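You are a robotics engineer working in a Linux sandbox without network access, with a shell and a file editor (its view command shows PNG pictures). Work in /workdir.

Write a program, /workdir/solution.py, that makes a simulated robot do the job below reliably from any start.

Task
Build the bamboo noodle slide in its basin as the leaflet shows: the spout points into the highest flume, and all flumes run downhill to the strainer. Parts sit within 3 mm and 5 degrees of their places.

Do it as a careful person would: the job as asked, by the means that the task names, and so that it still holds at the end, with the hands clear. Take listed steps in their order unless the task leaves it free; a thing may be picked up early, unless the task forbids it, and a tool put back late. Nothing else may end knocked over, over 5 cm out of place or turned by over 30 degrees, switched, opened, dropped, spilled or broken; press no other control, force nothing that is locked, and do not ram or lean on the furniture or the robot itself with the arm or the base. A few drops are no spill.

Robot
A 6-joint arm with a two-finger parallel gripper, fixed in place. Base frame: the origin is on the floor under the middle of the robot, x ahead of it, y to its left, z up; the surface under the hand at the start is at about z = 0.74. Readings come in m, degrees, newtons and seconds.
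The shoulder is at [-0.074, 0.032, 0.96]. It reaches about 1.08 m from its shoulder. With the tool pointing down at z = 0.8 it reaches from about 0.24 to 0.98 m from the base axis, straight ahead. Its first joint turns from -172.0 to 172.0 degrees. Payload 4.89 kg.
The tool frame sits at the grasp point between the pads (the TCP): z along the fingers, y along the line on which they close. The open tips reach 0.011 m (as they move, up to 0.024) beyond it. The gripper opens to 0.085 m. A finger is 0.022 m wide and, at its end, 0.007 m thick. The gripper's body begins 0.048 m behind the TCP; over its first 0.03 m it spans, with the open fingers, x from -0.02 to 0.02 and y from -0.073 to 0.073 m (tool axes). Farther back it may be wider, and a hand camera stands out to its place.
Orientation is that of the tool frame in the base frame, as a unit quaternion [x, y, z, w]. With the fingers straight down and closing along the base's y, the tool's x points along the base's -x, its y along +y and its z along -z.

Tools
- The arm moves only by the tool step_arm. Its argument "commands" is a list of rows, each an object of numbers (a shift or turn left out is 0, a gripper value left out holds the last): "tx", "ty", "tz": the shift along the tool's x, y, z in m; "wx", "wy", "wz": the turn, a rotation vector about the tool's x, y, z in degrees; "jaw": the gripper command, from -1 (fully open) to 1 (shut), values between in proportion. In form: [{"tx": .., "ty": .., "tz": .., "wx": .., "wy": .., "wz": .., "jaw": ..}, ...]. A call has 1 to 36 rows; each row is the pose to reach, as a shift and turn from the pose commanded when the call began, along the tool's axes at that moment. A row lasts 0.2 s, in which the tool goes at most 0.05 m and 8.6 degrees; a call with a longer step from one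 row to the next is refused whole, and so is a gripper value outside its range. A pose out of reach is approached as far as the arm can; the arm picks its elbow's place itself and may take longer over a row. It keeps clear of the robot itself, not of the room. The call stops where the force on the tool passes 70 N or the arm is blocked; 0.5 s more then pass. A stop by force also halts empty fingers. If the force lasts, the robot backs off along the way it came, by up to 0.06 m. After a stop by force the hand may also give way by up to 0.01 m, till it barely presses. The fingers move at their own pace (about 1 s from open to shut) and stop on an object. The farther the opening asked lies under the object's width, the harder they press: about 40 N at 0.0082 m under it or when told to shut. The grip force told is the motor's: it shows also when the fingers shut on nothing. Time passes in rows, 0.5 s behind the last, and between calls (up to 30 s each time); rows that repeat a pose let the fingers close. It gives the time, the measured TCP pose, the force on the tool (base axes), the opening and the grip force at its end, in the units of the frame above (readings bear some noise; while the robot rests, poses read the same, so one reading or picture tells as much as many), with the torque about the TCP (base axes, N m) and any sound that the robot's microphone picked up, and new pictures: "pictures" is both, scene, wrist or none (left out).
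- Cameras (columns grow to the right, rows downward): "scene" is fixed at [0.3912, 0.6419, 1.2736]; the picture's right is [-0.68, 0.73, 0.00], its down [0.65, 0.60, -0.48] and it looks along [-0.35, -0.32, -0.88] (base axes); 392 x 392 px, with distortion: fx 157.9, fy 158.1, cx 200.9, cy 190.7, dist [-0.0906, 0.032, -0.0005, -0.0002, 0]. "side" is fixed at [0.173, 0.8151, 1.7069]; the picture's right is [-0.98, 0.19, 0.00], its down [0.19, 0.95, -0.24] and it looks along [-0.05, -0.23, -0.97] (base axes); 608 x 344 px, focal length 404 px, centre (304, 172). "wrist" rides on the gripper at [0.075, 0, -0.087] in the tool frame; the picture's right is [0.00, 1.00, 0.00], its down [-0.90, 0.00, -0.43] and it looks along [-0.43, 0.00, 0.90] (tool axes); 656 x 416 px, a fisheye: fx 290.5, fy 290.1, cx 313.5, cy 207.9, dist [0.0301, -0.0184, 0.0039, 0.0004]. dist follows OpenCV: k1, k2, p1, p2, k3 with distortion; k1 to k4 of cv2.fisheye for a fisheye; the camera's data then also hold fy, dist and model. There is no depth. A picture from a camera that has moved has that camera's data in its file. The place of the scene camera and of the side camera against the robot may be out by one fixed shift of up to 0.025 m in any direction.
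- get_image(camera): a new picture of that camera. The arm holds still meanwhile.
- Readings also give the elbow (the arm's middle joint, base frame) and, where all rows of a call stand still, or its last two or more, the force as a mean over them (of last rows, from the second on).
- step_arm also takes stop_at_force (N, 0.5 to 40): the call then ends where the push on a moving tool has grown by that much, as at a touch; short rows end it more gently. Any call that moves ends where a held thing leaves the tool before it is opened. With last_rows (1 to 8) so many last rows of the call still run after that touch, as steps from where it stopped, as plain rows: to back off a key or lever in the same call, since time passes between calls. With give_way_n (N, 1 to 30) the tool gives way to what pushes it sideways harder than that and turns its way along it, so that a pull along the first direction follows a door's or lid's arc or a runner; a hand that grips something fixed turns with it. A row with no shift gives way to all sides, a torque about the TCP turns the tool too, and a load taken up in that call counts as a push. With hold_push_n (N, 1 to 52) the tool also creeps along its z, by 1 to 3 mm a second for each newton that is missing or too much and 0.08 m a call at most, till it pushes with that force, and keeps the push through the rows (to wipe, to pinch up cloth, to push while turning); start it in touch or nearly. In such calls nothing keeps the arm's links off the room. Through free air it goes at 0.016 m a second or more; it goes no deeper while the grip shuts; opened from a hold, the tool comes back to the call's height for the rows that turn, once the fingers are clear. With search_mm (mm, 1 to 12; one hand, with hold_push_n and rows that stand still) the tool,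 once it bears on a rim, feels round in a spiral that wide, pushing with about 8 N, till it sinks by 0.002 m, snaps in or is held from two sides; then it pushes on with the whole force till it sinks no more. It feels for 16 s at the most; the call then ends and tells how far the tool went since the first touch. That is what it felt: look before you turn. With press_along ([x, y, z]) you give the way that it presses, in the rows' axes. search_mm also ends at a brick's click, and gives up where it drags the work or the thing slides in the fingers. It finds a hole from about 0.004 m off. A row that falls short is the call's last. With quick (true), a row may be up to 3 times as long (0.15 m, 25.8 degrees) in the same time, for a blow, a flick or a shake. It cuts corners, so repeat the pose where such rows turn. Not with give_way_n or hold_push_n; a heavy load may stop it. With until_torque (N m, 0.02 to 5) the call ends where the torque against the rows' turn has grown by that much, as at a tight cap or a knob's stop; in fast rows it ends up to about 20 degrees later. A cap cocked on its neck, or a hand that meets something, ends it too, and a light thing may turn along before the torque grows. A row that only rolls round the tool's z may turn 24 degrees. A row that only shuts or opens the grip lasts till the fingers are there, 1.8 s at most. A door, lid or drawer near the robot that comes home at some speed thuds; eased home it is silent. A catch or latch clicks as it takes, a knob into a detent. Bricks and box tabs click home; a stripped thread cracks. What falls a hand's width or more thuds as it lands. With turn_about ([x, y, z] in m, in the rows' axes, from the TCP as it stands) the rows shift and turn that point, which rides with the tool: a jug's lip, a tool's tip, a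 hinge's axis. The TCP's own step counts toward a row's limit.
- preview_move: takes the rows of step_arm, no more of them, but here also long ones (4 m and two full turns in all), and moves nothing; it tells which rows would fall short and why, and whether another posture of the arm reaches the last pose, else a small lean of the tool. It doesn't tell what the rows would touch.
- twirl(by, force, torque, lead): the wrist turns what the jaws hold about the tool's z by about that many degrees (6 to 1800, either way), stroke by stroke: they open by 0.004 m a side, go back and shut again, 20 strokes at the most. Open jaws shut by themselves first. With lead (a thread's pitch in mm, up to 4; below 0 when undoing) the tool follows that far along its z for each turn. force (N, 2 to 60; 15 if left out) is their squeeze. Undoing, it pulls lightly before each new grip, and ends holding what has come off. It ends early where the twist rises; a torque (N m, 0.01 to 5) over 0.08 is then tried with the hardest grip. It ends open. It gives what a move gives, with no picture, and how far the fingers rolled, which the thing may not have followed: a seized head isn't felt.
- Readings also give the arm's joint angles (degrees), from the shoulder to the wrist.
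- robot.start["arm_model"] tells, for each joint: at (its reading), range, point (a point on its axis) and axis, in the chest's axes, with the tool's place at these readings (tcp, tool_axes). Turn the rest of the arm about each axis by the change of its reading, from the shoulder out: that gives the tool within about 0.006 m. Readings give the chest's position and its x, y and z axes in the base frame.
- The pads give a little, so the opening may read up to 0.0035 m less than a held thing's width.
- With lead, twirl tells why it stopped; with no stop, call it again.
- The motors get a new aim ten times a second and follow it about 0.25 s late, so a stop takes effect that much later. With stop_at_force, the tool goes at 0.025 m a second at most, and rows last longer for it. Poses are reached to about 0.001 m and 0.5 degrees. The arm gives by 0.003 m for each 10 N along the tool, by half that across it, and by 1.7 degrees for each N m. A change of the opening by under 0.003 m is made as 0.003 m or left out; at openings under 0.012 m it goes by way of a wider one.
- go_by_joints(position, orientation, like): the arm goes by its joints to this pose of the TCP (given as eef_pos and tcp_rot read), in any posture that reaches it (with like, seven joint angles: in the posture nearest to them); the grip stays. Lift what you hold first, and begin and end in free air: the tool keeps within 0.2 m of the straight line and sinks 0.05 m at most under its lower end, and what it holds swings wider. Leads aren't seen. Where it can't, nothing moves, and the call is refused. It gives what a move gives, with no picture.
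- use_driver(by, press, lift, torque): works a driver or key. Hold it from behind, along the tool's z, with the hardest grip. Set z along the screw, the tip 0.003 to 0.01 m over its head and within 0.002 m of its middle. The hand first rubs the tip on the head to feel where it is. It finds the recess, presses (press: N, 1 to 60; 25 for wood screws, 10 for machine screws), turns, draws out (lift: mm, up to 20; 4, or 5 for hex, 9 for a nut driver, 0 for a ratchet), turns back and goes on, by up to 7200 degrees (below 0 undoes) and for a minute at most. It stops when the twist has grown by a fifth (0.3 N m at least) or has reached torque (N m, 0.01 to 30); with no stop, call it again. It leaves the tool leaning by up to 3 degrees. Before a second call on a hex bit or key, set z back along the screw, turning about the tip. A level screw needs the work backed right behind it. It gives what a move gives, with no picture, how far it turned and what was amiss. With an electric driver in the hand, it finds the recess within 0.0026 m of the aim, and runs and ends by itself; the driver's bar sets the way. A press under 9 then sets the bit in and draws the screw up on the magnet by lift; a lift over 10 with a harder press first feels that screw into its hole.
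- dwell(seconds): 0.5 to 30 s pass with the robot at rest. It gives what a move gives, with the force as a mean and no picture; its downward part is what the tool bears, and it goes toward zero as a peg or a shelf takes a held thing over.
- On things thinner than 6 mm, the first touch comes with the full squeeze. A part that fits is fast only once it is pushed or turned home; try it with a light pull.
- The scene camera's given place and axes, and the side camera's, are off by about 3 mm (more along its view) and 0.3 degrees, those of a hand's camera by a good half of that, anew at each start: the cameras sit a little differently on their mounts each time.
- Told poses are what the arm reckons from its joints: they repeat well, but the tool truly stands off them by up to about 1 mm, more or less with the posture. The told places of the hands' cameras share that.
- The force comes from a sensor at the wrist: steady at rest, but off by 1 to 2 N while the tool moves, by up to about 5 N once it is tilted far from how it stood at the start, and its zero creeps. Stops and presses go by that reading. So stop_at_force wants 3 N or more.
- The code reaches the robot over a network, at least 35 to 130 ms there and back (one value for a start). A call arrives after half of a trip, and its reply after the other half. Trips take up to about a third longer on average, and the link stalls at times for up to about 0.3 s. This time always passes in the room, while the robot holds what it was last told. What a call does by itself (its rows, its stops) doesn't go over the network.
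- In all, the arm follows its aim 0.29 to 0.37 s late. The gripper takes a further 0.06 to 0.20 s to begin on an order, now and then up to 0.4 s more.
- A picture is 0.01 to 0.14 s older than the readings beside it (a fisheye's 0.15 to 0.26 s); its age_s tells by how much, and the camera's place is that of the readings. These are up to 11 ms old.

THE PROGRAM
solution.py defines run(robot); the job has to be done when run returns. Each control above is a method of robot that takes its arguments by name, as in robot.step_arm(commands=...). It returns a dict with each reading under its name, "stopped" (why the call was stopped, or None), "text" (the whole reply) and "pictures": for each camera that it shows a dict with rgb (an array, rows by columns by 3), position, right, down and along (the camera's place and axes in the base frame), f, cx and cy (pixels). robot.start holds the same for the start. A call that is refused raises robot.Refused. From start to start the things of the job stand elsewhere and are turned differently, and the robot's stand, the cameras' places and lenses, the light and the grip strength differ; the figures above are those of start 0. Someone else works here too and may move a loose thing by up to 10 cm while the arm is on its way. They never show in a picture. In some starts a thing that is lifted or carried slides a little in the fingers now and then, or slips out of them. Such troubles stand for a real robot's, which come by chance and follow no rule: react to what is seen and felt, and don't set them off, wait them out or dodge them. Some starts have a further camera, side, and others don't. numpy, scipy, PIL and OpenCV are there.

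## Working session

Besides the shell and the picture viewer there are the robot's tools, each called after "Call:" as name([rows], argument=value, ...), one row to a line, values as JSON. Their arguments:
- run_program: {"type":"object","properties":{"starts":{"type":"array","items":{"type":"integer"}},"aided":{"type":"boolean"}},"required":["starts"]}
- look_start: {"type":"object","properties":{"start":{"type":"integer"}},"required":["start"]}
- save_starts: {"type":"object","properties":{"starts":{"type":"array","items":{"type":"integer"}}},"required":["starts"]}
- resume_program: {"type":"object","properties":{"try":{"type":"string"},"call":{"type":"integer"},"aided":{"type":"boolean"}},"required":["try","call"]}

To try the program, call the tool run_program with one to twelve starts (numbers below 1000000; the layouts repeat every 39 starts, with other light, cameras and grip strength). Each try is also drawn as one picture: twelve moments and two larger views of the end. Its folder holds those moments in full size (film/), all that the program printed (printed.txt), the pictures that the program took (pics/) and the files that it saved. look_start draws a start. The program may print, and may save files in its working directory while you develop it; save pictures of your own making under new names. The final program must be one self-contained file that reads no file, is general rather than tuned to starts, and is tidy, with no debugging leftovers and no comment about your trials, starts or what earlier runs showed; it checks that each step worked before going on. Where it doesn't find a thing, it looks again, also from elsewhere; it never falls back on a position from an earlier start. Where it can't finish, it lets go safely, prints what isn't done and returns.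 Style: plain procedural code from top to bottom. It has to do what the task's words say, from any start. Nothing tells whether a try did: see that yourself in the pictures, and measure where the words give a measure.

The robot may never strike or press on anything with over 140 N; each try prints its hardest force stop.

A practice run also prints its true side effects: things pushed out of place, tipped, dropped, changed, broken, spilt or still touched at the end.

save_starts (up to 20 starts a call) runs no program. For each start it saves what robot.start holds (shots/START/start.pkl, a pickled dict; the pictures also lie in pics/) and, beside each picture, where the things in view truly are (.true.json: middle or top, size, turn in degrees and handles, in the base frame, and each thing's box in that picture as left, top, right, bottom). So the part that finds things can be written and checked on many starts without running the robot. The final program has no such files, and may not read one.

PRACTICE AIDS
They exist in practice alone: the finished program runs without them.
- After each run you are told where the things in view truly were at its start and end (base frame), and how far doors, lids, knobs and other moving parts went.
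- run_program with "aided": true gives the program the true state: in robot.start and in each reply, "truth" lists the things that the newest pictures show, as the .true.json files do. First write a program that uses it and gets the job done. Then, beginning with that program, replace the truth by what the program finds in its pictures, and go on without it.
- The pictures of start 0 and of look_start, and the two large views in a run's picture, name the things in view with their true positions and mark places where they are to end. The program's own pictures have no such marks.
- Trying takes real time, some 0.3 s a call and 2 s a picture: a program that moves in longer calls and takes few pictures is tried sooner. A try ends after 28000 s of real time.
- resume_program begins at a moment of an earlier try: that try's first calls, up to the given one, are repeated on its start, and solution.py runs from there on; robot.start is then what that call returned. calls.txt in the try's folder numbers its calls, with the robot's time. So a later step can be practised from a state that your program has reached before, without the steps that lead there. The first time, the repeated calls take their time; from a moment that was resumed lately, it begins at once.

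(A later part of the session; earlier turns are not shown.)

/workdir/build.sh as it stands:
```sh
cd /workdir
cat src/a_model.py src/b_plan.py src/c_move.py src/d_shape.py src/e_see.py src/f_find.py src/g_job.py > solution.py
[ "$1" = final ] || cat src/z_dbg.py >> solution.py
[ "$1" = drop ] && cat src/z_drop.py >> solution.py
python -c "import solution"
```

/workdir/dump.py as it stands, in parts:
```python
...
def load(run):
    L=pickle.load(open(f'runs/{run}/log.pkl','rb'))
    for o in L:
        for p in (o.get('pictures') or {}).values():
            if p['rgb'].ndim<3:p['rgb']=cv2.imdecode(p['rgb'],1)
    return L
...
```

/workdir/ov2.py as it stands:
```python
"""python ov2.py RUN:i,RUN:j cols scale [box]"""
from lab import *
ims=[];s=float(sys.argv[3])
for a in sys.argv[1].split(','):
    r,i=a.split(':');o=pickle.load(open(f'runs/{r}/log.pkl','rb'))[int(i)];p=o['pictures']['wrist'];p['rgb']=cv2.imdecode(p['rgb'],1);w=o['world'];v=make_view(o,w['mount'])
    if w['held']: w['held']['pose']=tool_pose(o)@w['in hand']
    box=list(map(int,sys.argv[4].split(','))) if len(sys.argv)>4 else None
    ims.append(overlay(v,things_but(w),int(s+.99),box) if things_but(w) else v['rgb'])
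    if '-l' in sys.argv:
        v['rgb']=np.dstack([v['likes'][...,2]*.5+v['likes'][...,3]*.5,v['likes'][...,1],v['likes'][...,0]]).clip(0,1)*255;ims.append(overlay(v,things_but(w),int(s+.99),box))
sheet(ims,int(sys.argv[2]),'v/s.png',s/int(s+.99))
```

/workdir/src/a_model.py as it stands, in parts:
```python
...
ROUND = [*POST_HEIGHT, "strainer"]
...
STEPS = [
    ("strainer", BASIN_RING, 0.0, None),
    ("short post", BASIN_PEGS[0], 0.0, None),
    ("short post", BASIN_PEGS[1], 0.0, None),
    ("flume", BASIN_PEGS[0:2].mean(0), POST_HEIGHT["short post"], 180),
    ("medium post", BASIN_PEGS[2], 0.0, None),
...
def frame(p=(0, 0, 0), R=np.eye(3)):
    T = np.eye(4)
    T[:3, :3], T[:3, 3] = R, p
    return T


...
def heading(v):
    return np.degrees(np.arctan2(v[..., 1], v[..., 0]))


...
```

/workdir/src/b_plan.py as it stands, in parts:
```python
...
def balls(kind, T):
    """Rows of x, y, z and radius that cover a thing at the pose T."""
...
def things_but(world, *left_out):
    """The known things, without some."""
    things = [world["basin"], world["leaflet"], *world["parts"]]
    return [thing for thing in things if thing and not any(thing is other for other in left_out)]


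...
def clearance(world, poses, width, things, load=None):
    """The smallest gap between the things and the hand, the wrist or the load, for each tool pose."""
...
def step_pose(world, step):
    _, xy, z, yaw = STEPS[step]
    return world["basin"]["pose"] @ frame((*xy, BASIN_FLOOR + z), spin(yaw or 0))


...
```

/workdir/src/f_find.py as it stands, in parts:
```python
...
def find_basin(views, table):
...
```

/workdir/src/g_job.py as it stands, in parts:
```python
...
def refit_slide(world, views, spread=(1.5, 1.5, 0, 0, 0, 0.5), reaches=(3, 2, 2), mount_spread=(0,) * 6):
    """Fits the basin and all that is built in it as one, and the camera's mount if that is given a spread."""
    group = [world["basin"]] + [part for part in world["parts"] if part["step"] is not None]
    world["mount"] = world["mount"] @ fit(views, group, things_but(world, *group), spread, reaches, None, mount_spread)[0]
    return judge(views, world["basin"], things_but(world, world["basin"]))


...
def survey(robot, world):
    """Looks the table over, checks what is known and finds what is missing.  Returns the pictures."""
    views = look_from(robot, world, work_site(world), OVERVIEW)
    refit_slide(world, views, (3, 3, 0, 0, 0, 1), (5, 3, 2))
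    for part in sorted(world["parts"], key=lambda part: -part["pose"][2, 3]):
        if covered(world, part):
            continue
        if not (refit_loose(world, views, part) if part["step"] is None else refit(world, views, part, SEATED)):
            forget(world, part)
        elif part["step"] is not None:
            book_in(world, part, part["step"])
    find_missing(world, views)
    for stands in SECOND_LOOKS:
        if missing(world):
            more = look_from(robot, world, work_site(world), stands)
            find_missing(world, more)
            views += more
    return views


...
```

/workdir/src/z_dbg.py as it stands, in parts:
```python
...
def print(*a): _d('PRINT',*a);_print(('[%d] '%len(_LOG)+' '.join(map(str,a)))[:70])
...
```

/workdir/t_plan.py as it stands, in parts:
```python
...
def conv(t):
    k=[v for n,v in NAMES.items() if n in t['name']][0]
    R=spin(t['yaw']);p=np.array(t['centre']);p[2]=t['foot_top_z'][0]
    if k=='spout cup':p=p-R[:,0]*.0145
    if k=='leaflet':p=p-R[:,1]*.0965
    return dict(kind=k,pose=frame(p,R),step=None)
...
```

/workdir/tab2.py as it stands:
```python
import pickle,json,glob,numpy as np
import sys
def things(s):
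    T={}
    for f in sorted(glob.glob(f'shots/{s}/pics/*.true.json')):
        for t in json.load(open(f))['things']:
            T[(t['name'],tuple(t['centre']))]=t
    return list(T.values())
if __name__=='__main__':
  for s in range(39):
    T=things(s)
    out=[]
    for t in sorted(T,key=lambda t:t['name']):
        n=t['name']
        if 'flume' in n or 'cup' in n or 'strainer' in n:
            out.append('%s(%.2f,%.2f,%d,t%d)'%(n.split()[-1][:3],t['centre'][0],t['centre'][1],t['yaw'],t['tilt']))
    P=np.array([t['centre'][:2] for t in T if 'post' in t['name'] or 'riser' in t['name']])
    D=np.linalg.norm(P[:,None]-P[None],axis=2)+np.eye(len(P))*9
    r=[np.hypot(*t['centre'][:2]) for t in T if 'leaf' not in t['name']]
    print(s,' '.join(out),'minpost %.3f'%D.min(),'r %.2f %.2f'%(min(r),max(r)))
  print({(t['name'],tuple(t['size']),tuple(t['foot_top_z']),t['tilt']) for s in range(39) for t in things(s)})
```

```bash
cd /workdir && python - <<'E'
import pickle
for f in('a_model','b_plan','d_shape'): exec(open(f'src/{f}.py').read())
L=pickle.load(open('runs/019_start33/log.pkl','rb'));print(L[115]['text'][:900]);w=L[113]['world'];T=frame(L[115]['eef_pos'],Rotation.from_quat(L[115]['tcp_rot']).as_matrix())
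print(T.round(2));print(w['leaflet']['pose'].round(3))
for t in things_but(w):
    g=clearance(w,T[None],.042,balls(t['kind'],t['pose']))[0]
    if g<.04:print(t['kind'],t['pose'][:3,3].round(3),round(g,4))
E
grep -c "feel_down<take" runs/01[4-9]*/dbg.txt | awk -F: '{s+=$2} END{print s}'; grep "feel_down<take.*stopped" runs/01[0-9]*/dbg.txt | cut -c1-150; python ov2.py 019_start33:113 1 1.2
```

```text
time_s: 289.8
eef_pos: [0.3949, 0.3987, 0.814]
tcp_rot: [-0.636, 0.772, 0.002, 0.002]
ft_force: [-1.1, 0.3, 0.2]
ft_torque: [-0.06, -0.16, -0.01]
gripper_width: 0.0424
grip_force: 0.1
joint angles: [35.0, 20.9, 0.0, 119.4, 140.5, 89.8, -44.0]
elbow: [0.18, 0.093, 1.3569]
joints allow a turn about the tool's z of: [210.0, -130.0]
chest position: [-0.0001, 0.0001, 0.9601]
chest axes: [[1.0, 0.0, 0.0], [0.0, 1.0, 0.0], [0.0, 0.0, 1.0]]
stopped in row 19: the force on the tool changed by as much as was asked; the commanded pose now lies on the row's line, as far along as the tool got
[[-0.19 -0.98  0.    0.39]
 [-0.98  0.19  0.01  0.4 ]
 [-0.01  0.   -1.    0.81]
 [ 0.    0.    0.    1.  ]]
[[ 0.002  1.     0.     0.332]
 [-1.     0.002  0.     0.659]
 [ 0.    -0.     1.     0.74 ]
 [ 0.     0.     0.     1.   ]]
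leaflet [0.332 0.659 0.74 ] 0.0134
medium post [0.394 0.398 0.74 ] 0.0074
304
runs/014_start16/dbg.txt:139 329.5 feel_down<take<transfer [0.2604, 0.8605, 0.7915] F [0.2, 0.3, 0.8] w 0.0585 ['stopped in row 19: the force on the t
runs/019_start33/dbg.txt:115 289.8 feel_down<take<transfer [0.3949, 0.3987, 0.814] F [-1.1, 0.3, 0.2] w 0.0424 ['stopped in row 19: the force on the t
```

View /workdir/v/s.png

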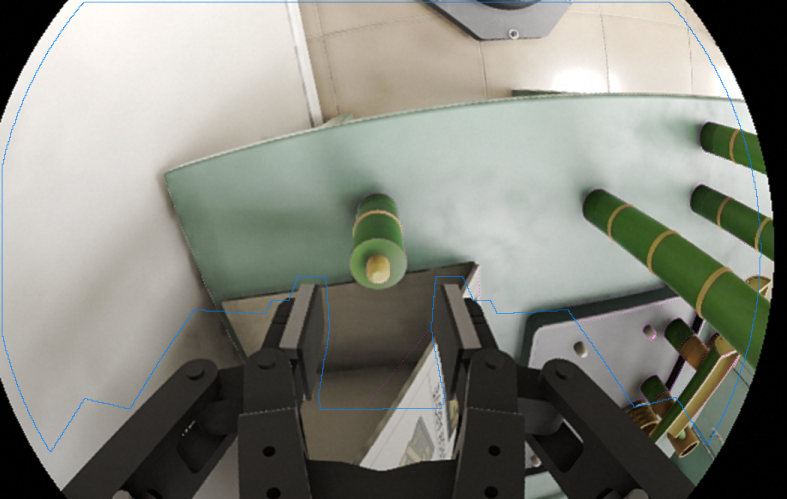

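```bash
cd /workdir && cat > x3.py <<'E'
import pickle,glob,re,numpy as np
for d in sorted(glob.glob('runs/*')):
    try:L=pickle.load(open(d+'/log.pkl','rb'))
    except Exception:continue
    if not isinstance(L,list):continue
    P={}
    for e in L:
        if isinstance(e,dict):
            for t in e.get('truth') or []:
                if 'basin' in t['name'] or 'leaflet' in t['name']:P.setdefault(t['name'][-7:],[]).append(t['centre'])
    m={k:round(float(np.ptp(v,axis=0).max())*1000) for k,v in P.items()}
    if any(x>2 for x in m.values()):print(d,m)
V={}
for f in glob.glob('runs/01[4-9]*/dbg.txt'):
    tag=''
    for l in open(f):
        if re.match(r' *\d+ \d',l):tag=l.split()[2]
        m=re.match(r'\s+slide (\d+) (\S+) (\S+)',l)
        if m:V.setdefault(tag,[]).append([float(x) for x in m.groups()])
for k,v in V.items():
    v=np.array(v);print(k,len(v),np.quantile(v[:,0],[0,.02]).round(),np.quantile(v[:,1],[0,.02,.5]).round(2),np.quantile(v[:,2],[0,.005,.02,.1,.5]).round(2))
E
python x3.py; grep -h "PRINT.*gone" runs/01[0-9]*/dbg.txt | sort | uniq -c
```

```text
look<look_from<locate_leaflet 21 [52302. 52432.] [1. 1. 1.] [0.7  0.7  0.7  0.71 0.8 ]
look<look_from<survey 101 [58085. 58450.] [0.92 0.97 0.99] [0.57 0.57 0.59 0.64 0.73]
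look<look_from<calibrate 21 [282656. 284029.] [1. 1. 1.] [0.75 0.75 0.75 0.76 0.83]
look<measure<carry 277 [ 400. 7367.] [0.93 0.98 0.99] [0.09 0.21 0.32 0.46 0.71]
look<measure<seat 411 [1.000e+00 6.045e+03] [0.94 0.98 0.99] [0.   0.14 0.26 0.39 0.7 ]
look<transfer 261 [ 533. 9491.] [0.94 0.98 0.99] [0.13 0.27 0.35 0.5  0.69]
      2 PRINT Setback: the flume is gone from its place.
      1 PRINT Setback: the strainer is gone from its place.
```

```bash
cd /workdir && ls runs/019_start33 runs/019_start33/film | head -40 | tr '\n' ' '; cat runs/019_start33/printed.txt | cut -c1-200 | tail -5; python - <<'E'
s=open('/workdir/src/g_job.py').read()
a='''    refit_slide(world, views, (3, 3, 0, 0, 0, 1), (5, 3, 2))
'''
b='''    if refit_slide(world, views, (3, 3, 0, 0, 0, 1), (5, 3, 2))[2] < 0.35:
        world["basin"] = find_basin(views, world["table"]) or world["basin"]
'''
assert a in s
open('/workdir/src/g_job.py','w').write(s.replace(a,b))
E
export OMP_NUM_THREADS=1 OPENBLAS_NUM_THREADS=1; (python t_plan.py $(seq 0 19) > /tmp/a.txt 2>&1 &) ; python t_plan.py $(seq 20 38) > /tmp/b.txt 2>&1; sleep 20; cat /tmp/a.txt /tmp/b.txt | grep -c . ; cat /tmp/a.txt /tmp/b.txt | grep "FAIL\|aside"
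```

```text
runs/019_start33: calls.txt dbg.txt film film.png log.pkl pics printed.txt solution.py  runs/019_start33/film: 00_0s.png 01_24s.png 02_68s.png 03_105s.png 04_149s.png 05_186s.png 06_235s.png 07_298s.png 08_387s.png 09_487s.png 10_600s.png 11_746s.png [29] Setback: the strainer is gone from its place.
[117] Setback: the fingers did not get round the medium post.
[177] DROP flume
[179] Setback: .
39
2 24 21/24 [aside tall post] 22 23 20 22/12 24 21 24 23 24 24 10s
29 24 21/12 [aside tall post] 12/24 23 21 23/12 18 21 24 23 24 24 9s
32 24 22/12 [aside medium post] 19 23 21 24 24 21 24 23 24 23 11s
35 24 24 [aside riser] 23 23 21 19 24 21 24 23 24 23 12s
```

```bash
cd /workdir && cat > chk.py <<'E'
"""python chk.py RUNPREFIX: true end errors of aided runs"""
import glob,pickle
from t_plan import *
for d in sorted(glob.glob(f'runs/{sys.argv[1]}_*'),key=lambda d:int(d.split('start')[1])):
    L=pickle.load(open(d+'/log.pkl','rb'));T=max([e['truth'] for e in L[-12:] if e.get('truth')][::-1],key=len)
    P=[{**conv(t),'tilt':t['tilt']} for t in T];w={'basin':[p for p in P if p['kind']=='basin'][0]};E=[]
    for i,(k,*_) in enumerate(STEPS):
        o,t=min([(np.linalg.inv(step_pose(w,i))@p['pose'],p['tilt']) for p in P if p['kind']==k] or [(frame((1,1,1)),0)],key=lambda x:np.linalg.norm(x[0][:3,3]))
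        E.append((np.linalg.norm(o[:3,3])*1000,0 if k in ROUND else abs(heading(o[:3,0])),t))
    E=np.array(E);print(d.split('_')[1],'mm %.1f(%d) yaw %.1f(%d) tilt %.1f(%d)'%tuple(x for c in E.T for x in (c.max(),c.argmax())))
E
python chk.py 019; sh build.sh
```

```text
start33 mm 1.6(10) yaw 1.0(9) tilt 0.0(0)
start34 mm 2.0(3) yaw 2.0(11) tilt 0.0(0)
start36 mm 1.9(3) yaw 0.0(3) tilt 0.0(0)
start37 mm 1.1(9) yaw 0.0(6) tilt 0.0(0)
```

Call:
run_program(starts=[38,40,43,46,49,52,55,58,61,64,67,70], aided=true)

```text
start 38: the program ran to its end; ended at 583 s after 263 calls; force stops 0; side effects: none; picture: runs/020_start38/film.png
truly, at the start (base frame, m): somen slide basin middle [0.273, 0.566, 0.75], turned -94.0 degrees; short bamboo post middle [0.341, 0.359, 0.759], turned 153.0 degrees; short bamboo post middle [0.064, 0.327, 0.759], turned -51.0 degrees; bamboo flume middle [0.104, 0.515, 0.765], turned -93.0 degrees; medium bamboo post middle [0.165, 0.355, 0.78], turned 80.0 degrees; medium bamboo post middle [0.097, 0.387, 0.78], turned 5.0 degrees; bamboo flume middle [0.302, 0.747, 0.765], turned 6.0 degrees; tall bamboo post middle [0.251, 0.358, 0.801], turned -93.0 degrees; tall bamboo post middle [0.241, 0.304, 0.801], turned -121.0 degrees; bamboo flume middle [0.295, 0.817, 0.765], turned -2.0 degrees; bamboo riser middle [0.414, 0.316, 0.829], turned -119.0 degrees; spout cup middle [0.093, 0.723, 0.763], turned 29.0 degrees; noodle strainer middle [0.085, 0.808, 0.757], turned 76.0 degrees; slide leaflet middle [0.536, 0.602, 0.873], turned -90.0 degrees
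truly, at the end (base frame, m): somen slide basin middle [0.272, 0.567, 0.75], turned -94.0 degrees; short bamboo post middle [0.198, 0.494, 0.767], turned 177.0 degrees; short bamboo post middle [0.204, 0.574, 0.767], turned -57.0 degrees; bamboo flume middle [0.201, 0.535, 0.801], turned 86.0 degrees; medium bamboo post middle [0.32, 0.475, 0.788], turned 80.0 degrees; medium bamboo post middle [0.24, 0.481, 0.788], turned 15.0 degrees; bamboo flume middle [0.279, 0.478, 0.843], turned 176.0 degrees; tall bamboo post middle [0.33, 0.516, 0.809], turned -80.0 degrees; tall bamboo post middle [0.336, 0.596, 0.809], turned -108.0 degrees; bamboo flume middle [0.333, 0.556, 0.885], turned -95.0 degrees; bamboo riser middle [0.341, 0.657, 0.837], turned -92.0 degrees; spout cup middle [0.34, 0.642, 0.939], turned -94.0 degrees; noodle strainer middle [0.214, 0.631, 0.765], turned 54.0 degrees; slide leaflet middle [0.536, 0.602, 0.873], turned -90.0 degrees

start 40: the program ran to its end; ended at 533 s after 258 calls; force stops 0; side effects: none; picture: runs/020_start40/film.png
truly, at the start (base frame, m): somen slide basin middle [0.164, 0.618, 0.75], turned -88.0 degrees; short bamboo post middle [0.026, 0.439, 0.759], turned -154.0 degrees; short bamboo post middle [0.225, 0.428, 0.759], turned -170.0 degrees; bamboo flume middle [0.007, 0.55, 0.765], turned -84.0 degrees; medium bamboo post middle [0.274, 0.424, 0.78], turned -72.0 degrees; medium bamboo post middle [0.012, 0.358, 0.78], turned -99.0 degrees; bamboo flume middle [0.208, 0.794, 0.765], turned 4.0 degrees; tall bamboo post middle [0.124, 0.386, 0.801], turned -122.0 degrees; tall bamboo post middle [0.152, 0.329, 0.801], turned -91.0 degrees; bamboo flume middle [0.239, 0.874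, 0.765], turned -11.0 degrees; bamboo riser middle [0.235, 0.375, 0.829], turned -92.0 degrees; spout cup middle [-0.001, 0.803, 0.763], turned -131.0 degrees; noodle strainer middle [0.103, 0.889, 0.757], turned 52.0 degrees; slide leaflet middle [0.428, 0.593, 0.873], turned -93.0 degrees
truly, at the end (base frame, m): somen slide basin middle [0.164, 0.618, 0.75], turned -88.0 degrees; short bamboo post middle [0.099, 0.537, 0.767], turned -154.0 degrees; short bamboo post middle [0.095, 0.617, 0.767], turned 134.0 degrees; bamboo flume middle [0.181, 0.531, 0.843], turned -178.0 degrees; medium bamboo post middle [0.221, 0.532, 0.788], turned -53.0 degrees; medium bamboo post middle [0.141, 0.529, 0.788], turned -112.0 degrees; bamboo flume middle [0.097, 0.577, 0.801], turned 92.0 degrees; tall bamboo post middle [0.227, 0.574, 0.809], turned -132.0 degrees; tall bamboo post middle [0.224, 0.654, 0.809], turned -71.0 degrees; bamboo flume middle [0.226, 0.614, 0.885], turned -88.0 degrees; bamboo riser middle [0.223, 0.715, 0.837], turned -69.0 degrees; spout cup middle [0.223, 0.7, 0.939], turned -89.0 degrees; noodle strainer middle [0.099, 0.675, 0.765], turned 41.0 degrees; slide leaflet middle [0.428, 0.593, 0.873], turned -93.0 degrees

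start 43: the program ran to its end; ended at 748 s after 315 calls; force stops 0; side effects: none; picture: runs/020_start43/film.png
truly, at the start (base frame, m): somen slide basin middle [0.199, 0.569, 0.75], turned -87.0 degrees; short bamboo post middle [-0.022, 0.346, 0.759], turned 128.0 degrees; short bamboo post middle [0.233, 0.385, 0.759], turned -91.0 degrees; bamboo flume middle [-0.009, 0.56, 0.765], turned -86.0 degrees; medium bamboo post middle [0.276, 0.324, 0.78], turned 10.0 degrees; medium bamboo post middle [0.093, 0.4, 0.78], turned -172.0 degrees; bamboo flume middle [0.208, 0.748, 0.765], turned -2.0 degrees; tall bamboo post middle [0.124, 0.337, 0.801], turned -111.0 degrees; tall bamboo post middle [0.17, 0.285, 0.801], turned -104.0 degrees; bamboo flume middle [0.204, 0.821, 0.765], turned 2.0 degrees; bamboo riser middle [0.228, 0.299, 0.829], turned -67.0 degrees; spout cup middle [0.006, 0.698, 0.763], turned -166.0 degrees; noodle strainer middle [0.04, 0.808, 0.757], turned 86.0 degrees; slide leaflet middle [0.425, 0.63, 0.873], turned -90.0 degrees
truly, at the end (base frame, m): somen slide basin middle [0.199, 0.569, 0.75], turned -87.0 degrees; short bamboo post middle [0.131, 0.568, 0.767], turned 130.0 degrees; short bamboo post middle [0.135, 0.488, 0.767], turned -70.0 degrees; bamboo flume middle [0.218, 0.483, 0.843], turned -177.0 degrees; medium bamboo post middle [0.258, 0.485, 0.788], turned -24.0 degrees; medium bamboo post middle [0.178, 0.481, 0.788], turned -92.0 degrees; bamboo flume middle [0.133, 0.528, 0.801], turned 93.0 degrees; tall bamboo post middle [0.263, 0.527, 0.809], turned -156.0 degrees; tall bamboo post middle [0.259, 0.606, 0.809], turned -62.0 degrees; bamboo flume middle [0.26, 0.567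, 0.885], turned -87.0 degrees; bamboo riser middle [0.256, 0.668, 0.837], turned -34.0 degrees; spout cup middle [0.256, 0.653, 0.939], turned -88.0 degrees; noodle strainer middle [0.133, 0.625, 0.765], turned 75.0 degrees; slide leaflet middle [0.425, 0.63, 0.873], turned -90.0 degrees
[125] Setback: the medium post slipped out of the fingers.
[137] aside riser
[145] Setback: the riser slipped out of the fingers.
[275] Setback: the spout cup slipped out of the fingers.

start 46: the program ran to its end; ended at 546 s after 257 calls; force stops 0; side effects: none; picture: runs/020_start46/film.png
truly, at the start (base frame, m): somen slide basin middle [0.192, 0.561, 0.75], turned -94.0 degrees; short bamboo post middle [0.013, 0.428, 0.759], turned 28.0 degrees; short bamboo post middle [0.005, 0.351, 0.759], turned 22.0 degrees; bamboo flume middle [0.025, 0.543, 0.765], turned -100.0 degrees; medium bamboo post middle [0.163, 0.361, 0.78], turned -12.0 degrees; medium bamboo post middle [0.217, 0.388, 0.78], turned -97.0 degrees; bamboo flume middle [0.175, 0.742, 0.765], turned 6.0 degrees; tall bamboo post middle [0.11, 0.383, 0.801], turned -97.0 degrees; tall bamboo post middle [0.108, 0.279, 0.801], turned -93.0 degrees; bamboo flume middle [0.192, 0.822, 0.765], turned 2.0 degrees; bamboo riser middle [0.248, 0.316, 0.829], turned -94.0 degrees; spout cup middle [-0.009, 0.694, 0.763], turned -75.0 degrees; noodle strainer middle [0.007, 0.793, 0.757], turned -81.0 degrees; slide leaflet middle [0.422, 0.551, 0.873], turned -90.0 degrees
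truly, at the end (base frame, m): somen slide basin middle [0.192, 0.561, 0.75], turned -94.0 degrees; short bamboo post middle [0.119, 0.487, 0.767], turned 9.0 degrees; short bamboo post middle [0.124, 0.567, 0.767], turned 18.0 degrees; bamboo flume middle [0.2, 0.472, 0.843], turned 176.0 degrees; medium bamboo post middle [0.24, 0.47, 0.788], turned -14.0 degrees; medium bamboo post middle [0.161, 0.475, 0.788], turned -86.0 degrees; bamboo flume middle [0.121, 0.527, 0.801], turned 87.0 degrees; tall bamboo post middle [0.251, 0.511, 0.809], turned -145.0 degrees; tall bamboo post middle [0.256, 0.591, 0.809], turned -83.0 degrees; bamboo flume middle [0.253, 0.551, 0.885], turned -94.0 degrees; bamboo riser middle [0.26, 0.651, 0.837], turned -71.0 degrees; spout cup middle [0.259, 0.637, 0.939], turned -95.0 degrees; noodle strainer middle [0.133, 0.624, 0.765], turned -100.0 degrees; slide leaflet middle [0.422, 0.551, 0.873], turned -90.0 degrees

start 49: the program ran to its end; ended at 560 s after 260 calls; force stops 0; side effects: none; picture: runs/020_start49/film.png
truly, at the start (base frame, m): somen slide basin middle [0.237, 0.595, 0.75], turned -92.0 degrees; short bamboo post middle [0.034, 0.436, 0.759], turned 170.0 degrees; short bamboo post middle [0.234, 0.336, 0.759], turned -117.0 degrees; bamboo flume middle [0.027, 0.619, 0.765], turned 80.0 degrees; medium bamboo post middle [0.182, 0.332, 0.78], turned 163.0 degrees; medium bamboo post middle [0.099, 0.331, 0.78], turned -73.0 degrees; bamboo flume middle [0.227, 0.785, 0.765], turned -6.0 degrees; tall bamboo post middle [0.193, 0.396, 0.801], turned -68.0 degrees; tall bamboo post middle [0.128, 0.426, 0.801], turned -100.0 degrees; bamboo flume middle [0.285, 0.857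, 0.765], turned -1.0 degrees; bamboo riser middle [0.328, 0.399, 0.829], turned -116.0 degrees; spout cup middle [0.056, 0.757, 0.763], turned -75.0 degrees; noodle strainer middle [0.075, 0.858, 0.757], turned -177.0 degrees; slide leaflet middle [0.484, 0.625, 0.873], turned -90.0 degrees
truly, at the end (base frame, m): somen slide basin middle [0.237, 0.595, 0.75], turned -92.0 degrees; short bamboo post middle [0.166, 0.52, 0.767], turned 153.0 degrees; short bamboo post middle [0.169, 0.6, 0.767], turned 166.0 degrees; bamboo flume middle [0.246, 0.507, 0.843], turned 178.0 degrees; medium bamboo post middle [0.287, 0.505, 0.788], turned 174.0 degrees; medium bamboo post middle [0.207, 0.509, 0.788], turned -66.0 degrees; bamboo flume middle [0.167, 0.56, 0.801], turned 88.0 degrees; tall bamboo post middle [0.3, 0.627, 0.809], turned -56.0 degrees; tall bamboo post middle [0.296, 0.547, 0.809], turned -114.0 degrees; bamboo flume middle [0.297, 0.587, 0.885], turned -93.0 degrees; bamboo riser middle [0.302, 0.687, 0.837], turned -106.0 degrees; spout cup middle [0.302, 0.673, 0.939], turned -94.0 degrees; noodle strainer middle [0.177, 0.658, 0.765], turned 166.0 degrees; slide leaflet middle [0.484, 0.625, 0.873], turned -90.0 degrees

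start 52: the program ran to its end; ended at 547 s after 261 calls; force stops 0; side effects: none; picture: runs/020_start52/film.png
truly, at the start (base frame, m): somen slide basin middle [0.194, 0.612, 0.75], turned 96.0 degrees; short bamboo post middle [0.296, 0.432, 0.759], turned -84.0 degrees; short bamboo post middle [0.015, 0.427, 0.759], turned -133.0 degrees; bamboo flume middle [0.019, 0.598, 0.765], turned -87.0 degrees; medium bamboo post middle [-0.041, 0.554, 0.78], turned 142.0 degrees; medium bamboo post middle [0.023, 0.366, 0.78], turned -174.0 degrees; bamboo flume middle [0.195, 0.79, 0.765], turned 0.0 degrees; tall bamboo post middle [0.08, 0.436, 0.801], turned -122.0 degrees; tall bamboo post middle [0.115, 0.35, 0.801], turned -69.0 degrees; bamboo flume middle [0.263, 0.869, 0.765], turned -1.0 degrees; bamboo riser middle [0.273, 0.348, 0.829], turned -81.0 degrees; spout cup middle [0.019, 0.725, 0.763], turned 150.0 degrees; noodle strainer middle [-0.018, 0.82, 0.757], turned -38.0 degrees
truly, at the end (base frame, m): somen slide basin middle [0.194, 0.612, 0.75], turned 96.0 degrees; short bamboo post middle [0.254, 0.697, 0.767], turned -79.0 degrees; short bamboo post middle [0.262, 0.618, 0.767], turned 173.0 degrees; bamboo flume middle [0.171, 0.699, 0.843], turned 6.0 degrees; medium bamboo post middle [0.132, 0.695, 0.788], turned 131.0 degrees; medium bamboo post middle [0.211, 0.703, 0.788], turned 178.0 degrees; bamboo flume middle [0.257, 0.658, 0.801], turned -84.0 degrees; tall bamboo post middle [0.128, 0.652, 0.809], turned -99.0 degrees; tall bamboo post middle [0.136, 0.573, 0.809], turned -60.0 degrees; bamboo flume middle [0.132, 0.613, 0.885], turned 96.0 degrees; bamboo riser middle [0.142, 0.511, 0.837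], turned -46.0 degrees; spout cup middle [0.141, 0.526, 0.939], turned 96.0 degrees; noodle strainer middle [0.262, 0.56, 0.765], turned -77.0 degrees; slide leaflet middle [0.428, 0.592, 0.873], turned -90.0 degrees

start 55: the program ran to its end; ended at 1124 s after 389 calls; force stops 0; side effects: none; picture: runs/020_start55/film.png
truly, at the start (base frame, m): somen slide basin middle [0.188, 0.657, 0.75], turned -100.0 degrees; short bamboo post middle [0.147, 0.469, 0.759], turned 175.0 degrees; short bamboo post middle [0.028, 0.534, 0.759], turned 6.0 degrees; bamboo flume middle [0.012, 0.665, 0.765], turned -89.0 degrees; medium bamboo post middle [0.286, 0.465, 0.78], turned 58.0 degrees; medium bamboo post middle [0.018, 0.415, 0.78], turned -88.0 degrees; bamboo flume middle [0.201, 0.848, 0.765], turned 3.0 degrees; tall bamboo post middle [0.205, 0.461, 0.801], turned -108.0 degrees; tall bamboo post middle [0.157, 0.412, 0.801], turned -82.0 degrees; bamboo flume middle [0.203, 0.92, 0.765], turned 2.0 degrees; bamboo riser middle [0.218, 0.383, 0.829], turned -104.0 degrees; spout cup middle [-0.02, 0.81, 0.763], turned 16.0 degrees; noodle strainer middle [0.008, 0.912, 0.757], turned -176.0 degrees; slide leaflet middle [0.436, 0.629, 0.873], turned -90.0 degrees
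truly, at the end (base frame, m): somen slide basin middle [0.188, 0.657, 0.75], turned -100.0 degrees; short bamboo post middle [0.122, 0.671, 0.767], turned 120.0 degrees; short bamboo post middle [0.108, 0.592, 0.767], turned -4.0 degrees; bamboo flume middle [0.187, 0.567, 0.844], turned 170.0 degrees; medium bamboo post middle [0.147, 0.575, 0.788], turned 92.0 degrees; medium bamboo post middle [0.225, 0.561, 0.788], turned -99.0 degrees; bamboo flume middle [0.115, 0.631, 0.801], turned 80.0 degrees; tall bamboo post middle [0.241, 0.601, 0.809], turned -104.0 degrees; tall bamboo post middle [0.255, 0.679, 0.809], turned -79.0 degrees; bamboo flume middle [0.212, 0.638, 0.804], turned -99.0 degrees; bamboo riser middle [0.218, 0.383, 0.829], turned -104.0 degrees; spout cup middle [-0.02, 0.81, 0.763], turned 16.0 degrees; noodle strainer middle [0.138, 0.726, 0.765], turned 175.0 degrees; slide leaflet middle [0.436, 0.629, 0.873], turned -90.0 degrees
[212] Setback: the flume slipped out of the fingers.
[248] Setback: no flume can be brought to its place.
[283] Setback: no flume can be brought to its place.
[318] Setback: no flume can be brought to its place.
[353] Setback: no flume can be brought to its place.
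[388] Setback: no flume can be brought to its place.
[390] Not done: step 10 (flume), step 11 (riser), step 12 (spout cup)

start 58: the program ran to its end; ended at 568 s after 269 calls; force stops 0; side effects: none; picture: runs/020_start58/film.png
truly, at the start (base frame, m): somen slide basin middle [0.193, 0.56, 0.75], turned -91.0 degrees; short bamboo post middle [0.048, 0.337, 0.759], turned -92.0 degrees; short bamboo post middle [0.111, 0.293, 0.759], turned 86.0 degrees; bamboo flume middle [0.004, 0.506, 0.765], turned -89.0 degrees; medium bamboo post middle [-0.02, 0.615, 0.78], turned 131.0 degrees; medium bamboo post middle [0.279, 0.349, 0.78], turned 156.0 degrees; bamboo flume middle [0.2, 0.734, 0.765], turned 0.0 degrees; tall bamboo post middle [0.125, 0.389, 0.801], turned -68.0 degrees; tall bamboo post middle [0.172, 0.355, 0.801], turned -85.0 degrees; bamboo flume middle [0.201, 0.818, 0.765], turned 6.0 degrees; bamboo riser middle [0.268, 0.291, 0.829], turned -98.0 degrees; spout cup middle [0.028, 0.696, 0.763], turned 9.0 degrees; noodle strainer middle [0.022, 0.779, 0.757], turned -173.0 degrees; slide leaflet middle [0.424, 0.568, 0.873], turned -92.0 degrees
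truly, at the end (base frame, m): somen slide basin middle [0.193, 0.56, 0.75], turned -91.0 degrees; short bamboo post middle [0.123, 0.484, 0.767], turned -93.0 degrees; short bamboo post middle [0.125, 0.564, 0.767], turned 116.0 degrees; bamboo flume middle [0.204, 0.473, 0.843], turned 179.0 degrees; medium bamboo post middle [0.164, 0.473, 0.788], turned 173.0 degrees; medium bamboo post middle [0.244, 0.471, 0.788], turned 169.0 degrees; bamboo flume middle [0.124, 0.524, 0.801], turned 89.0 degrees; tall bamboo post middle [0.254, 0.513, 0.809], turned -88.0 degrees; tall bamboo post middle [0.255, 0.593, 0.809], turned -84.0 degrees; bamboo flume middle [0.254, 0.553, 0.885], turned -91.0 degrees; bamboo riser middle [0.257, 0.654, 0.837], turned -72.0 degrees; spout cup middle [0.257, 0.639, 0.939], turned -92.0 degrees; noodle strainer middle [0.133, 0.621, 0.765], turned 169.0 degrees; slide leaflet middle [0.424, 0.568, 0.873], turned -92.0 degrees

start 61: the program ran to its end; ended at 529 s after 259 calls; force stops 0; side effects: none; picture: runs/020_start61/film.png
truly, at the start (base frame, m): somen slide basin middle [0.238, 0.533, 0.75], turned -81.0 degrees; short bamboo post middle [0.077, 0.264, 0.759], turned -99.0 degrees; short bamboo post middle [0.033, 0.421, 0.759], turned -130.0 degrees; bamboo flume middle [0.058, 0.541, 0.765], turned -101.0 degrees; medium bamboo post middle [0.436, 0.298, 0.78], turned 116.0 degrees; medium bamboo post middle [0.093, 0.341, 0.78], turned 9.0 degrees; bamboo flume middle [0.272, 0.728, 0.765], turned -8.0 degrees; tall bamboo post middle [0.24, 0.358, 0.801], turned -109.0 degrees; tall bamboo post middle [0.161, 0.311, 0.801], turned -111.0 degrees; bamboo flume middle [0.255, 0.804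, 0.765], turned -3.0 degrees; bamboo riser middle [0.331, 0.338, 0.829], turned -61.0 degrees; spout cup middle [0.056, 0.731, 0.763], turned -54.0 degrees; noodle strainer middle [0.109, 0.828, 0.757], turned -63.0 degrees
truly, at the end (base frame, m): somen slide basin middle [0.238, 0.533, 0.75], turned -81.0 degrees; short bamboo post middle [0.17, 0.525, 0.767], turned -59.0 degrees; short bamboo post middle [0.183, 0.446, 0.767], turned -151.0 degrees; bamboo flume middle [0.265, 0.448, 0.843], turned -171.0 degrees; medium bamboo post middle [0.305, 0.455, 0.788], turned 139.0 degrees; medium bamboo post middle [0.226, 0.442, 0.788], turned 2.0 degrees; bamboo flume middle [0.176, 0.485, 0.801], turned 99.0 degrees; tall bamboo post middle [0.306, 0.497, 0.809], turned -114.0 degrees; tall bamboo post middle [0.295, 0.576, 0.809], turned -102.0 degrees; bamboo flume middle [0.3, 0.536, 0.885], turned -82.0 degrees; bamboo riser middle [0.284, 0.636, 0.837], turned -37.0 degrees; spout cup middle [0.287, 0.622, 0.939], turned -81.0 degrees; noodle strainer middle [0.167, 0.582, 0.765], turned -71.0 degrees; slide leaflet middle [0.482, 0.557, 0.873], turned -89.0 degrees

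start 64: the program ran to its end; ended at 579 s after 263 calls; force stops 0; side effects: none; picture: runs/020_start64/film.png
truly, at the start (base frame, m): somen slide basin middle [0.202, 0.62, 0.75], turned -91.0 degrees; short bamboo post middle [0.251, 0.394, 0.759], turned 119.0 degrees; short bamboo post middle [0.216, 0.457, 0.759], turned 176.0 degrees; bamboo flume middle [0.008, 0.59, 0.765], turned -84.0 degrees; medium bamboo post middle [0.078, 0.405, 0.78], turned 101.0 degrees; medium bamboo post middle [0.079, 0.353, 0.78], turned 116.0 degrees; bamboo flume middle [0.195, 0.79, 0.765], turned 0.0 degrees; tall bamboo post middle [0.161, 0.421, 0.801], turned -100.0 degrees; tall bamboo post middle [0.156, 0.345, 0.801], turned -94.0 degrees; bamboo flume middle [0.158, 0.868, 0.765], turned 10.0 degrees; bamboo riser middle [0.213, 0.337, 0.829], turned -100.0 degrees; spout cup middle [0.006, 0.733, 0.763], turned -158.0 degrees; noodle strainer middle [0.027, 0.821, 0.757], turned -82.0 degrees; slide leaflet middle [0.437, 0.621, 0.873], turned -89.0 degrees
truly, at the end (base frame, m): somen slide basin middle [0.202, 0.62, 0.75], turned -91.0 degrees; short bamboo post middle [0.134, 0.622, 0.767], turned 103.0 degrees; short bamboo post middle [0.133, 0.542, 0.767], turned -124.0 degrees; bamboo flume middle [0.214, 0.532, 0.843], turned 179.0 degrees; medium bamboo post middle [0.175, 0.532, 0.788], turned 54.0 degrees; medium bamboo post middle [0.254, 0.531, 0.788], turned 115.0 degrees; bamboo flume middle [0.133, 0.582, 0.801], turned 89.0 degrees; tall bamboo post middle [0.263, 0.572, 0.809], turned -118.0 degrees; tall bamboo post middle [0.265, 0.653, 0.809], turned -82.0 degrees; bamboo flume middle [0.264, 0.613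, 0.885], turned -91.0 degrees; bamboo riser middle [0.265, 0.714, 0.837], turned -81.0 degrees; spout cup middle [0.265, 0.699, 0.939], turned -92.0 degrees; noodle strainer middle [0.14, 0.68, 0.765], turned -99.0 degrees; slide leaflet middle [0.437, 0.621, 0.873], turned -89.0 degrees

start 67: the program ran to its end; ended at 570 s after 264 calls; force stops 0; side effects: none; picture: runs/020_start67/film.png
truly, at the start (base frame, m): somen slide basin middle [0.334, 0.561, 0.75], turned -90.0 degrees; short bamboo post middle [0.416, 0.338, 0.759], turned 21.0 degrees; short bamboo post middle [0.29, 0.319, 0.759], turned -64.0 degrees; bamboo flume middle [0.153, 0.554, 0.765], turned -84.0 degrees; medium bamboo post middle [0.154, 0.367, 0.78], turned -153.0 degrees; medium bamboo post middle [0.426, 0.395, 0.78], turned 45.0 degrees; bamboo flume middle [0.335, 0.746, 0.765], turned 4.0 degrees; tall bamboo post middle [0.264, 0.393, 0.801], turned -51.0 degrees; tall bamboo post middle [0.36, 0.317, 0.801], turned -89.0 degrees; bamboo flume middle [0.418, 0.824, 0.765], turned -7.0 degrees; bamboo riser middle [0.405, 0.285, 0.829], turned -87.0 degrees; spout cup middle [0.14, 0.706, 0.763], turned 66.0 degrees; noodle strainer middle [0.196, 0.807, 0.757], turned -22.0 degrees; slide leaflet middle [0.584, 0.552, 0.873], turned -91.0 degrees
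truly, at the end (base frame, m): somen slide basin middle [0.334, 0.561, 0.75], turned -90.0 degrees; short bamboo post middle [0.266, 0.563, 0.767], turned -144.0 degrees; short bamboo post middle [0.266, 0.483, 0.767], turned -64.0 degrees; bamboo flume middle [0.348, 0.474, 0.843], turned -180.0 degrees; medium bamboo post middle [0.388, 0.473, 0.788], turned -166.0 degrees; medium bamboo post middle [0.308, 0.473, 0.788], turned 61.0 degrees; bamboo flume middle [0.266, 0.524, 0.801], turned 90.0 degrees; tall bamboo post middle [0.396, 0.515, 0.809], turned -64.0 degrees; tall bamboo post middle [0.396, 0.595, 0.809], turned -75.0 degrees; bamboo flume middle [0.397, 0.555, 0.885], turned -90.0 degrees; bamboo riser middle [0.396, 0.656, 0.837], turned -61.0 degrees; spout cup middle [0.397, 0.641, 0.939], turned -89.0 degrees; noodle strainer middle [0.273, 0.621, 0.765], turned -39.0 degrees; slide leaflet middle [0.584, 0.552, 0.873], turned -91.0 degrees

start 70: the program ran to its end; ended at 530 s after 261 calls; force stops 0; side effects: none; picture: runs/020_start70/film.png
truly, at the start (base frame, m): somen slide basin middle [0.489, 0.286, 0.75], turned -133.0 degrees; short bamboo post middle [0.406, 0.061, 0.759], turned -111.0 degrees; short bamboo post middle [0.24, 0.306, 0.759], turned 7.0 degrees; bamboo flume middle [0.359, 0.432, 0.765], turned -125.0 degrees; medium bamboo post middle [0.232, 0.247, 0.78], turned 132.0 degrees; medium bamboo post middle [0.282, 0.211, 0.78], turned 76.0 degrees; bamboo flume middle [0.65, 0.394, 0.765], turned -38.0 degrees; tall bamboo post middle [0.388, 0.152, 0.801], turned -135.0 degrees; tall bamboo post middle [0.323, 0.131, 0.801], turned -149.0 degrees; bamboo flume middle [0.694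, 0.457, 0.765], turned -41.0 degrees; bamboo riser middle [0.44, -0.007, 0.829], turned -144.0 degrees; spout cup middle [0.478, 0.508, 0.763], turned -100.0 degrees; noodle strainer middle [0.567, 0.544, 0.757], turned 40.0 degrees
truly, at the end (base frame, m): somen slide basin middle [0.489, 0.286, 0.75], turned -133.0 degrees; short bamboo post middle [0.441, 0.334, 0.767], turned -125.0 degrees; short bamboo post middle [0.386, 0.275, 0.767], turned -6.0 degrees; bamboo flume middle [0.44, 0.213, 0.843], turned 137.0 degrees; medium bamboo post middle [0.469, 0.185, 0.788], turned 104.0 degrees; medium bamboo post middle [0.41, 0.24, 0.788], turned 79.0 degrees; bamboo flume middle [0.414, 0.305, 0.801], turned 47.0 degrees; tall bamboo post middle [0.503, 0.21, 0.809], turned -133.0 degrees; tall bamboo post middle [0.558, 0.269, 0.809], turned -131.0 degrees; bamboo flume middle [0.53, 0.239, 0.885], turned -133.0 degrees; bamboo riser middle [0.599, 0.313, 0.837], turned -111.0 degrees; spout cup middle [0.589, 0.303, 0.939], turned -133.0 degrees; noodle strainer middle [0.484, 0.372, 0.765], turned 31.0 degrees; slide leaflet middle [0.686, 0.14, 0.873], turned -134.0 degrees
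```

```bash
cd /workdir && python chk.py 020; python ev.py 020 | cut -c1-260; n=$(grep -n "PRINT" runs/020_start55/dbg.txt | head -1 | cut -d: -f1); sed -n "$((n-6)),$((n))p" runs/020_start55/dbg.txt | cut -c1-220; sed -n "$n,$((n+75))p" runs/020_start55/dbg.txt | grep "search\|False" | cut -c1-150
```

```text
start38 mm 1.3(3) yaw 1.0(9) tilt 0.0(0)
start40 mm 1.2(2) yaw 1.0(11) tilt 0.0(0)
start43 mm 1.4(9) yaw 1.0(11) tilt 0.0(0)
start46 mm 1.3(0) yaw 1.0(11) tilt 0.0(0)
start49 mm 2.0(6) yaw 2.0(11) tilt 0.0(0)
start52 mm 1.5(9) yaw 0.0(6) tilt 0.0(0)
start55 mm 360.0(10) yaw 116.0(11) tilt 2.0(6)
start58 mm 1.9(6) yaw 1.0(11) tilt 0.0(0)
start61 mm 1.1(8) yaw 1.0(9) tilt 0.0(0)
start64 mm 1.2(1) yaw 1.0(11) tilt 0.0(0)
start67 mm 1.4(0) yaw 1.0(11) tilt 0.0(0)
start70 mm 1.2(6) yaw 0.0(6) tilt 0.0(0)
start38 cpu 78 
start40 cpu 73 
start43 cpu 142 5:[124]SLIP z0.119 5:miss medium 5:[136]NO mediu 2405 0.00 0.00 None:[144]SLIP z0.195 None:miss riser None:[154]NO riser 7067 0.01 0.01 9:perch 2.9 11:[274]SLIP z0.160 11:[284]NO spout 7432 0.11 0.04
start46 cpu 69 
start49 cpu 61 
start52 cpu 73 2:slid4mm/6d 11:slid2mm/4d
start55 cpu 368 9:perch 9.4 9:slid2mm/3d 9:perch 6.1 9:[211]SLIP z0.168 9:[222]NO tall  3622 0.44 0.43 9:miss flume 9:miss flume 9:miss flume 9:[222]NO flume 17265 0.13 0.07 9:miss tall 9:miss tall 9:[0]NO tall  3622 0.44 0.43 9:miss flume 9:miss flume 9:miss 
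start58 cpu 70 None:miss medium
start61 cpu 66 0:slid12mm/1d 2:slid4mm/7d
start64 cpu 59 
start67 cpu 61 2:[68]NO short 0 0.00 0.00
start70 cpu 64 0:slid13mm/1d 11:slid1mm/4d
      refit flume True 27579 0.98 0.73 d [-0.1, 0.0, 0.3, -0.2, 0.1, 0.1] err [4.2, -0.2, -1.9] -1.2 tilt 13/0.4
      slide 29783 0.99 0.68 [-0.1, -0.2, 0.0] err [-0.3, 1.1, 0.0] -0.2 tilt 0/0.0 
209 467.0 glide<seat<transfer [0.2455, 0.6423, 0.9287] F [-0.5, -0.5, -0.4] w 0.0395  
210 469.0 feel_down<seat<transfer [0.2459, 0.6427, 0.919] F [-0.8, -0.5, -0.1] w 0.0393 ['stopped in row 7: the force on the tool changed by as much as was aske'] stopped in row 7: the force on the tool changed by as muc
      depth [-0.1, 0.9, 6.1] nudge [0. 0. 0.]
211 471.1 feel_down<seat<transfer [0.2461, 0.6426, 0.908] F [-0.8, -0.4, 1.3] w 0.0088 ['stopped in row 6: the held thing left the tool; the commanded pose is '] stopped in row 6: the held thing left the tool; the comman
PRINT Setback: the flume slipped out of the fingers.
      refit tall post False 3622 0.44 0.43 d [0.0, -0.0, 0.0, 0.0, -0.0, -0.0] err [-0.3, -0.1, -0.0]  tilt 0/0.0
      search flume  1.6s None
      search flume (0, 0, 78) 1.3s None
      search flume (0, 0, -78) 1.3s None
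      refit flume False 17265 0.13 0.07 d [0.0, -0.0, 0.0, 0.0, -0.0, -0.0] err [60.8, 73.3, 42.0] 89.8 tilt 2/0.0
      search tall post  0.3s None
      search tall post (0, 90, 0) 1.2s None
      refit tall post False 3622 0.44 0.43 d [0.0, 0.0, 0.0, 0.0, -0.0, -0.0] err [-0.3, -0.1, -0.0]  tilt 0/0.0
      search flume  2.0s None
      search flume (0, 0, 78) 2.0s None
      search flume (0, 0, -78) 2.0s None
      refit flume False 24381 0.14 0.06 d [0.0, -0.0, 0.0, 0.0, -0.0, -0.0] err [60.8, 73.3, 42.0] 89.8 tilt 2/0.0
      search tall post  0.3s None
      search tall post (0, 90, 0) 1.8s None
      search flume  2.4s None
      search flume (0, 0, 78) 2.1s None
      search flume (0, 0, -78) 2.0s None
      refit flume False 25936 0.11 0.06 d [0.0, -0.0, 0.0, 0.0, -0.0, -0.0] err [60.8, 73.3, 42.0] 89.8 tilt 2/0.0
```

```bash
cd /workdir && python ov2.py 020_start55:215,020_start55:219 2 1.1
```

```text
Traceback (most recent call last):
  File "/workdir/ov2.py", line 5, in <module>
    r,i=a.split(':');o=pickle.load(open(f'runs/{r}/log.pkl','rb'))[int(i)];p=o['pictures']['wrist'];p['rgb']=cv2.imdecode(p['rgb'],1);w=o['world'];v=make_view(o,w['mount'])
                                                                             ~^^^^^^^^^^^^
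KeyError: 'pictures'
```

```bash
cd /workdir && n=$(grep -n "STEP 9" runs/020_start55/dbg.txt | head -1 | cut -d: -f1); sed -n "$n,$((n+40))p" runs/020_start55/dbg.txt | grep -v slide | cut -c1-135 | sed 's/<transfer//;s/\[.stopped.*/STOP/' | head -32; python ov2.py 020_start55:199,020_start55:208 2 1.3 150,50,500,416
```

```text
STEP 9 flume merit 19.7 lean 8 8
190 430.7 travel<take [0.2016, 0.9207, 0.8447] F [0.0, -0.2, 0.9] w 0.0585  
191 431.7 look<take [0.2017, 0.9207, 0.845] F [0.0, -0.2, 0.9] w 0.0585  
      refit flume True 16709 0.97 0.94 d [-0.5, -0.5, 0.0, 0.0, -0.0, 0.0] err [-0.5, 0.8, 0.0] 0.3 tilt 0/0.0
192 433.0 glide<take [0.2029, 0.9212, 0.8449] F [-0.3, -0.2, 0.7] w 0.0585  
193 437.6 feel_down<take [0.2029, 0.9203, 0.7897] F [-0.5, 0.1, 0.7] w 0.0585  
194 438.6 look<take [0.2029, 0.9203, 0.7897] F [-0.5, 0.0, 0.7] w 0.0585  
      refit flume True 30884 0.98 0.89 d [-0.0, -0.1, 0.0, 0.0, 0.0, 0.1] err [-0.6, 0.7, 0.0] 0.3 tilt 0/0.0
195 440.1 set_opening<take [0.2029, 0.9203, 0.7899] F [-0.6, -0.3, 1.0] w 0.0411  
196 441.5 glide<rise<take [0.2027, 0.9202, 0.8077] F [-0.2, 0.0, -0.1] w 0.0411  
197 446.3 travel<carry [0.3112, 0.7587, 0.9317] F [-0.4, 0.3, 0.0] w 0.0411  
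198 450.5 travel<carry [0.2466, 0.6414, 0.9439] F [-0.1, -0.5, 0.0] w 0.0411  
199 451.5 look<measure<carry [0.2468, 0.6414, 0.9439] F [0.0, -0.3, -0.1] w 0.0411  
      refit flume True 28522 0.98 0.86 d [0.1, -0.0, -2.7, -0.4, 0.1, 0.3] err [1.2, 0.7, 0.5] -0.2 tilt 5/0.4
200 453.1 glide<seat [0.2466, 0.6412, 0.9283] F [-0.2, -0.1, 0.4] w 0.0411  
201 454.2 look<measure<seat [0.2466, 0.6411, 0.9283] F [-0.4, -0.2, 0.4] w 0.0411  
      refit flume True 28438 0.98 0.86 d [0.5, -0.1, 0.2, -0.4, 0.1, 0.0] err [1.3, 0.1, 1.1] -0.1 tilt 5/0.5
202 455.6 glide<seat [0.2465, 0.6412, 0.9281] F [-0.3, -0.4, 0.3] w 0.0411  
203 457.4 feel_down<seat [0.2468, 0.6412, 0.9226] F [-0.7, -0.4, 0.9] w 0.0411 STOP
      depth [-0.0, 0.0, 10.5] nudge [0. 0. 0.]
204 459.0 feel_down<seat [0.2473, 0.6416, 0.9215] F [-0.3, -0.4, 0.0] w 0.0395 STOP
      depth [0.5, 0.4, 9.4] nudge [0. 0. 0.]
205 459.9 look<measure<seat [0.2476, 0.6408, 0.9217] F [-0.2, -0.2, 0.1] w 0.0395  
      refit flume True 27514 0.98 0.73 d [0.5, -1.8, -1.0, -2.6, -0.4, 0.5] err [2.8, 0.4, -2.4] -1.6 tilt 16/2.5
206 462.4 glide<rise<seat [0.2475, 0.6408, 0.9293] F [-0.2, 0.1, -0.2] w 0.0395  
207 463.6 glide<seat [0.2458, 0.6414, 0.9291] F [-0.5, -0.2, -0.5] w 0.0395  
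208 464.6 look<measure<seat [0.2459, 0.6414, 0.929] F [-0.5, -0.3, -0.5] w 0.0395  
      refit flume True 27579 0.98 0.73 d [-0.1, 0.0, 0.3, -0.2, 0.1, 0.1] err [4.2, -0.2, -1.9] -1.2 tilt 13/0.4
209 467.0 glide<seat [0.2455, 0.6423, 0.9287] F [-0.5, -0.5, -0.4] w 0.0395  
210 469.0 feel_down<seat [0.2459, 0.6427, 0.919] F [-0.8, -0.5, -0.1] w 0.0393 STOP
      depth [-0.1, 0.9, 6.1] nudge [0. 0. 0.]
211 471.1 feel_down<seat [0.2461, 0.6426, 0.908] F [-0.8, -0.4, 1.3] w 0.0088 STOP
```

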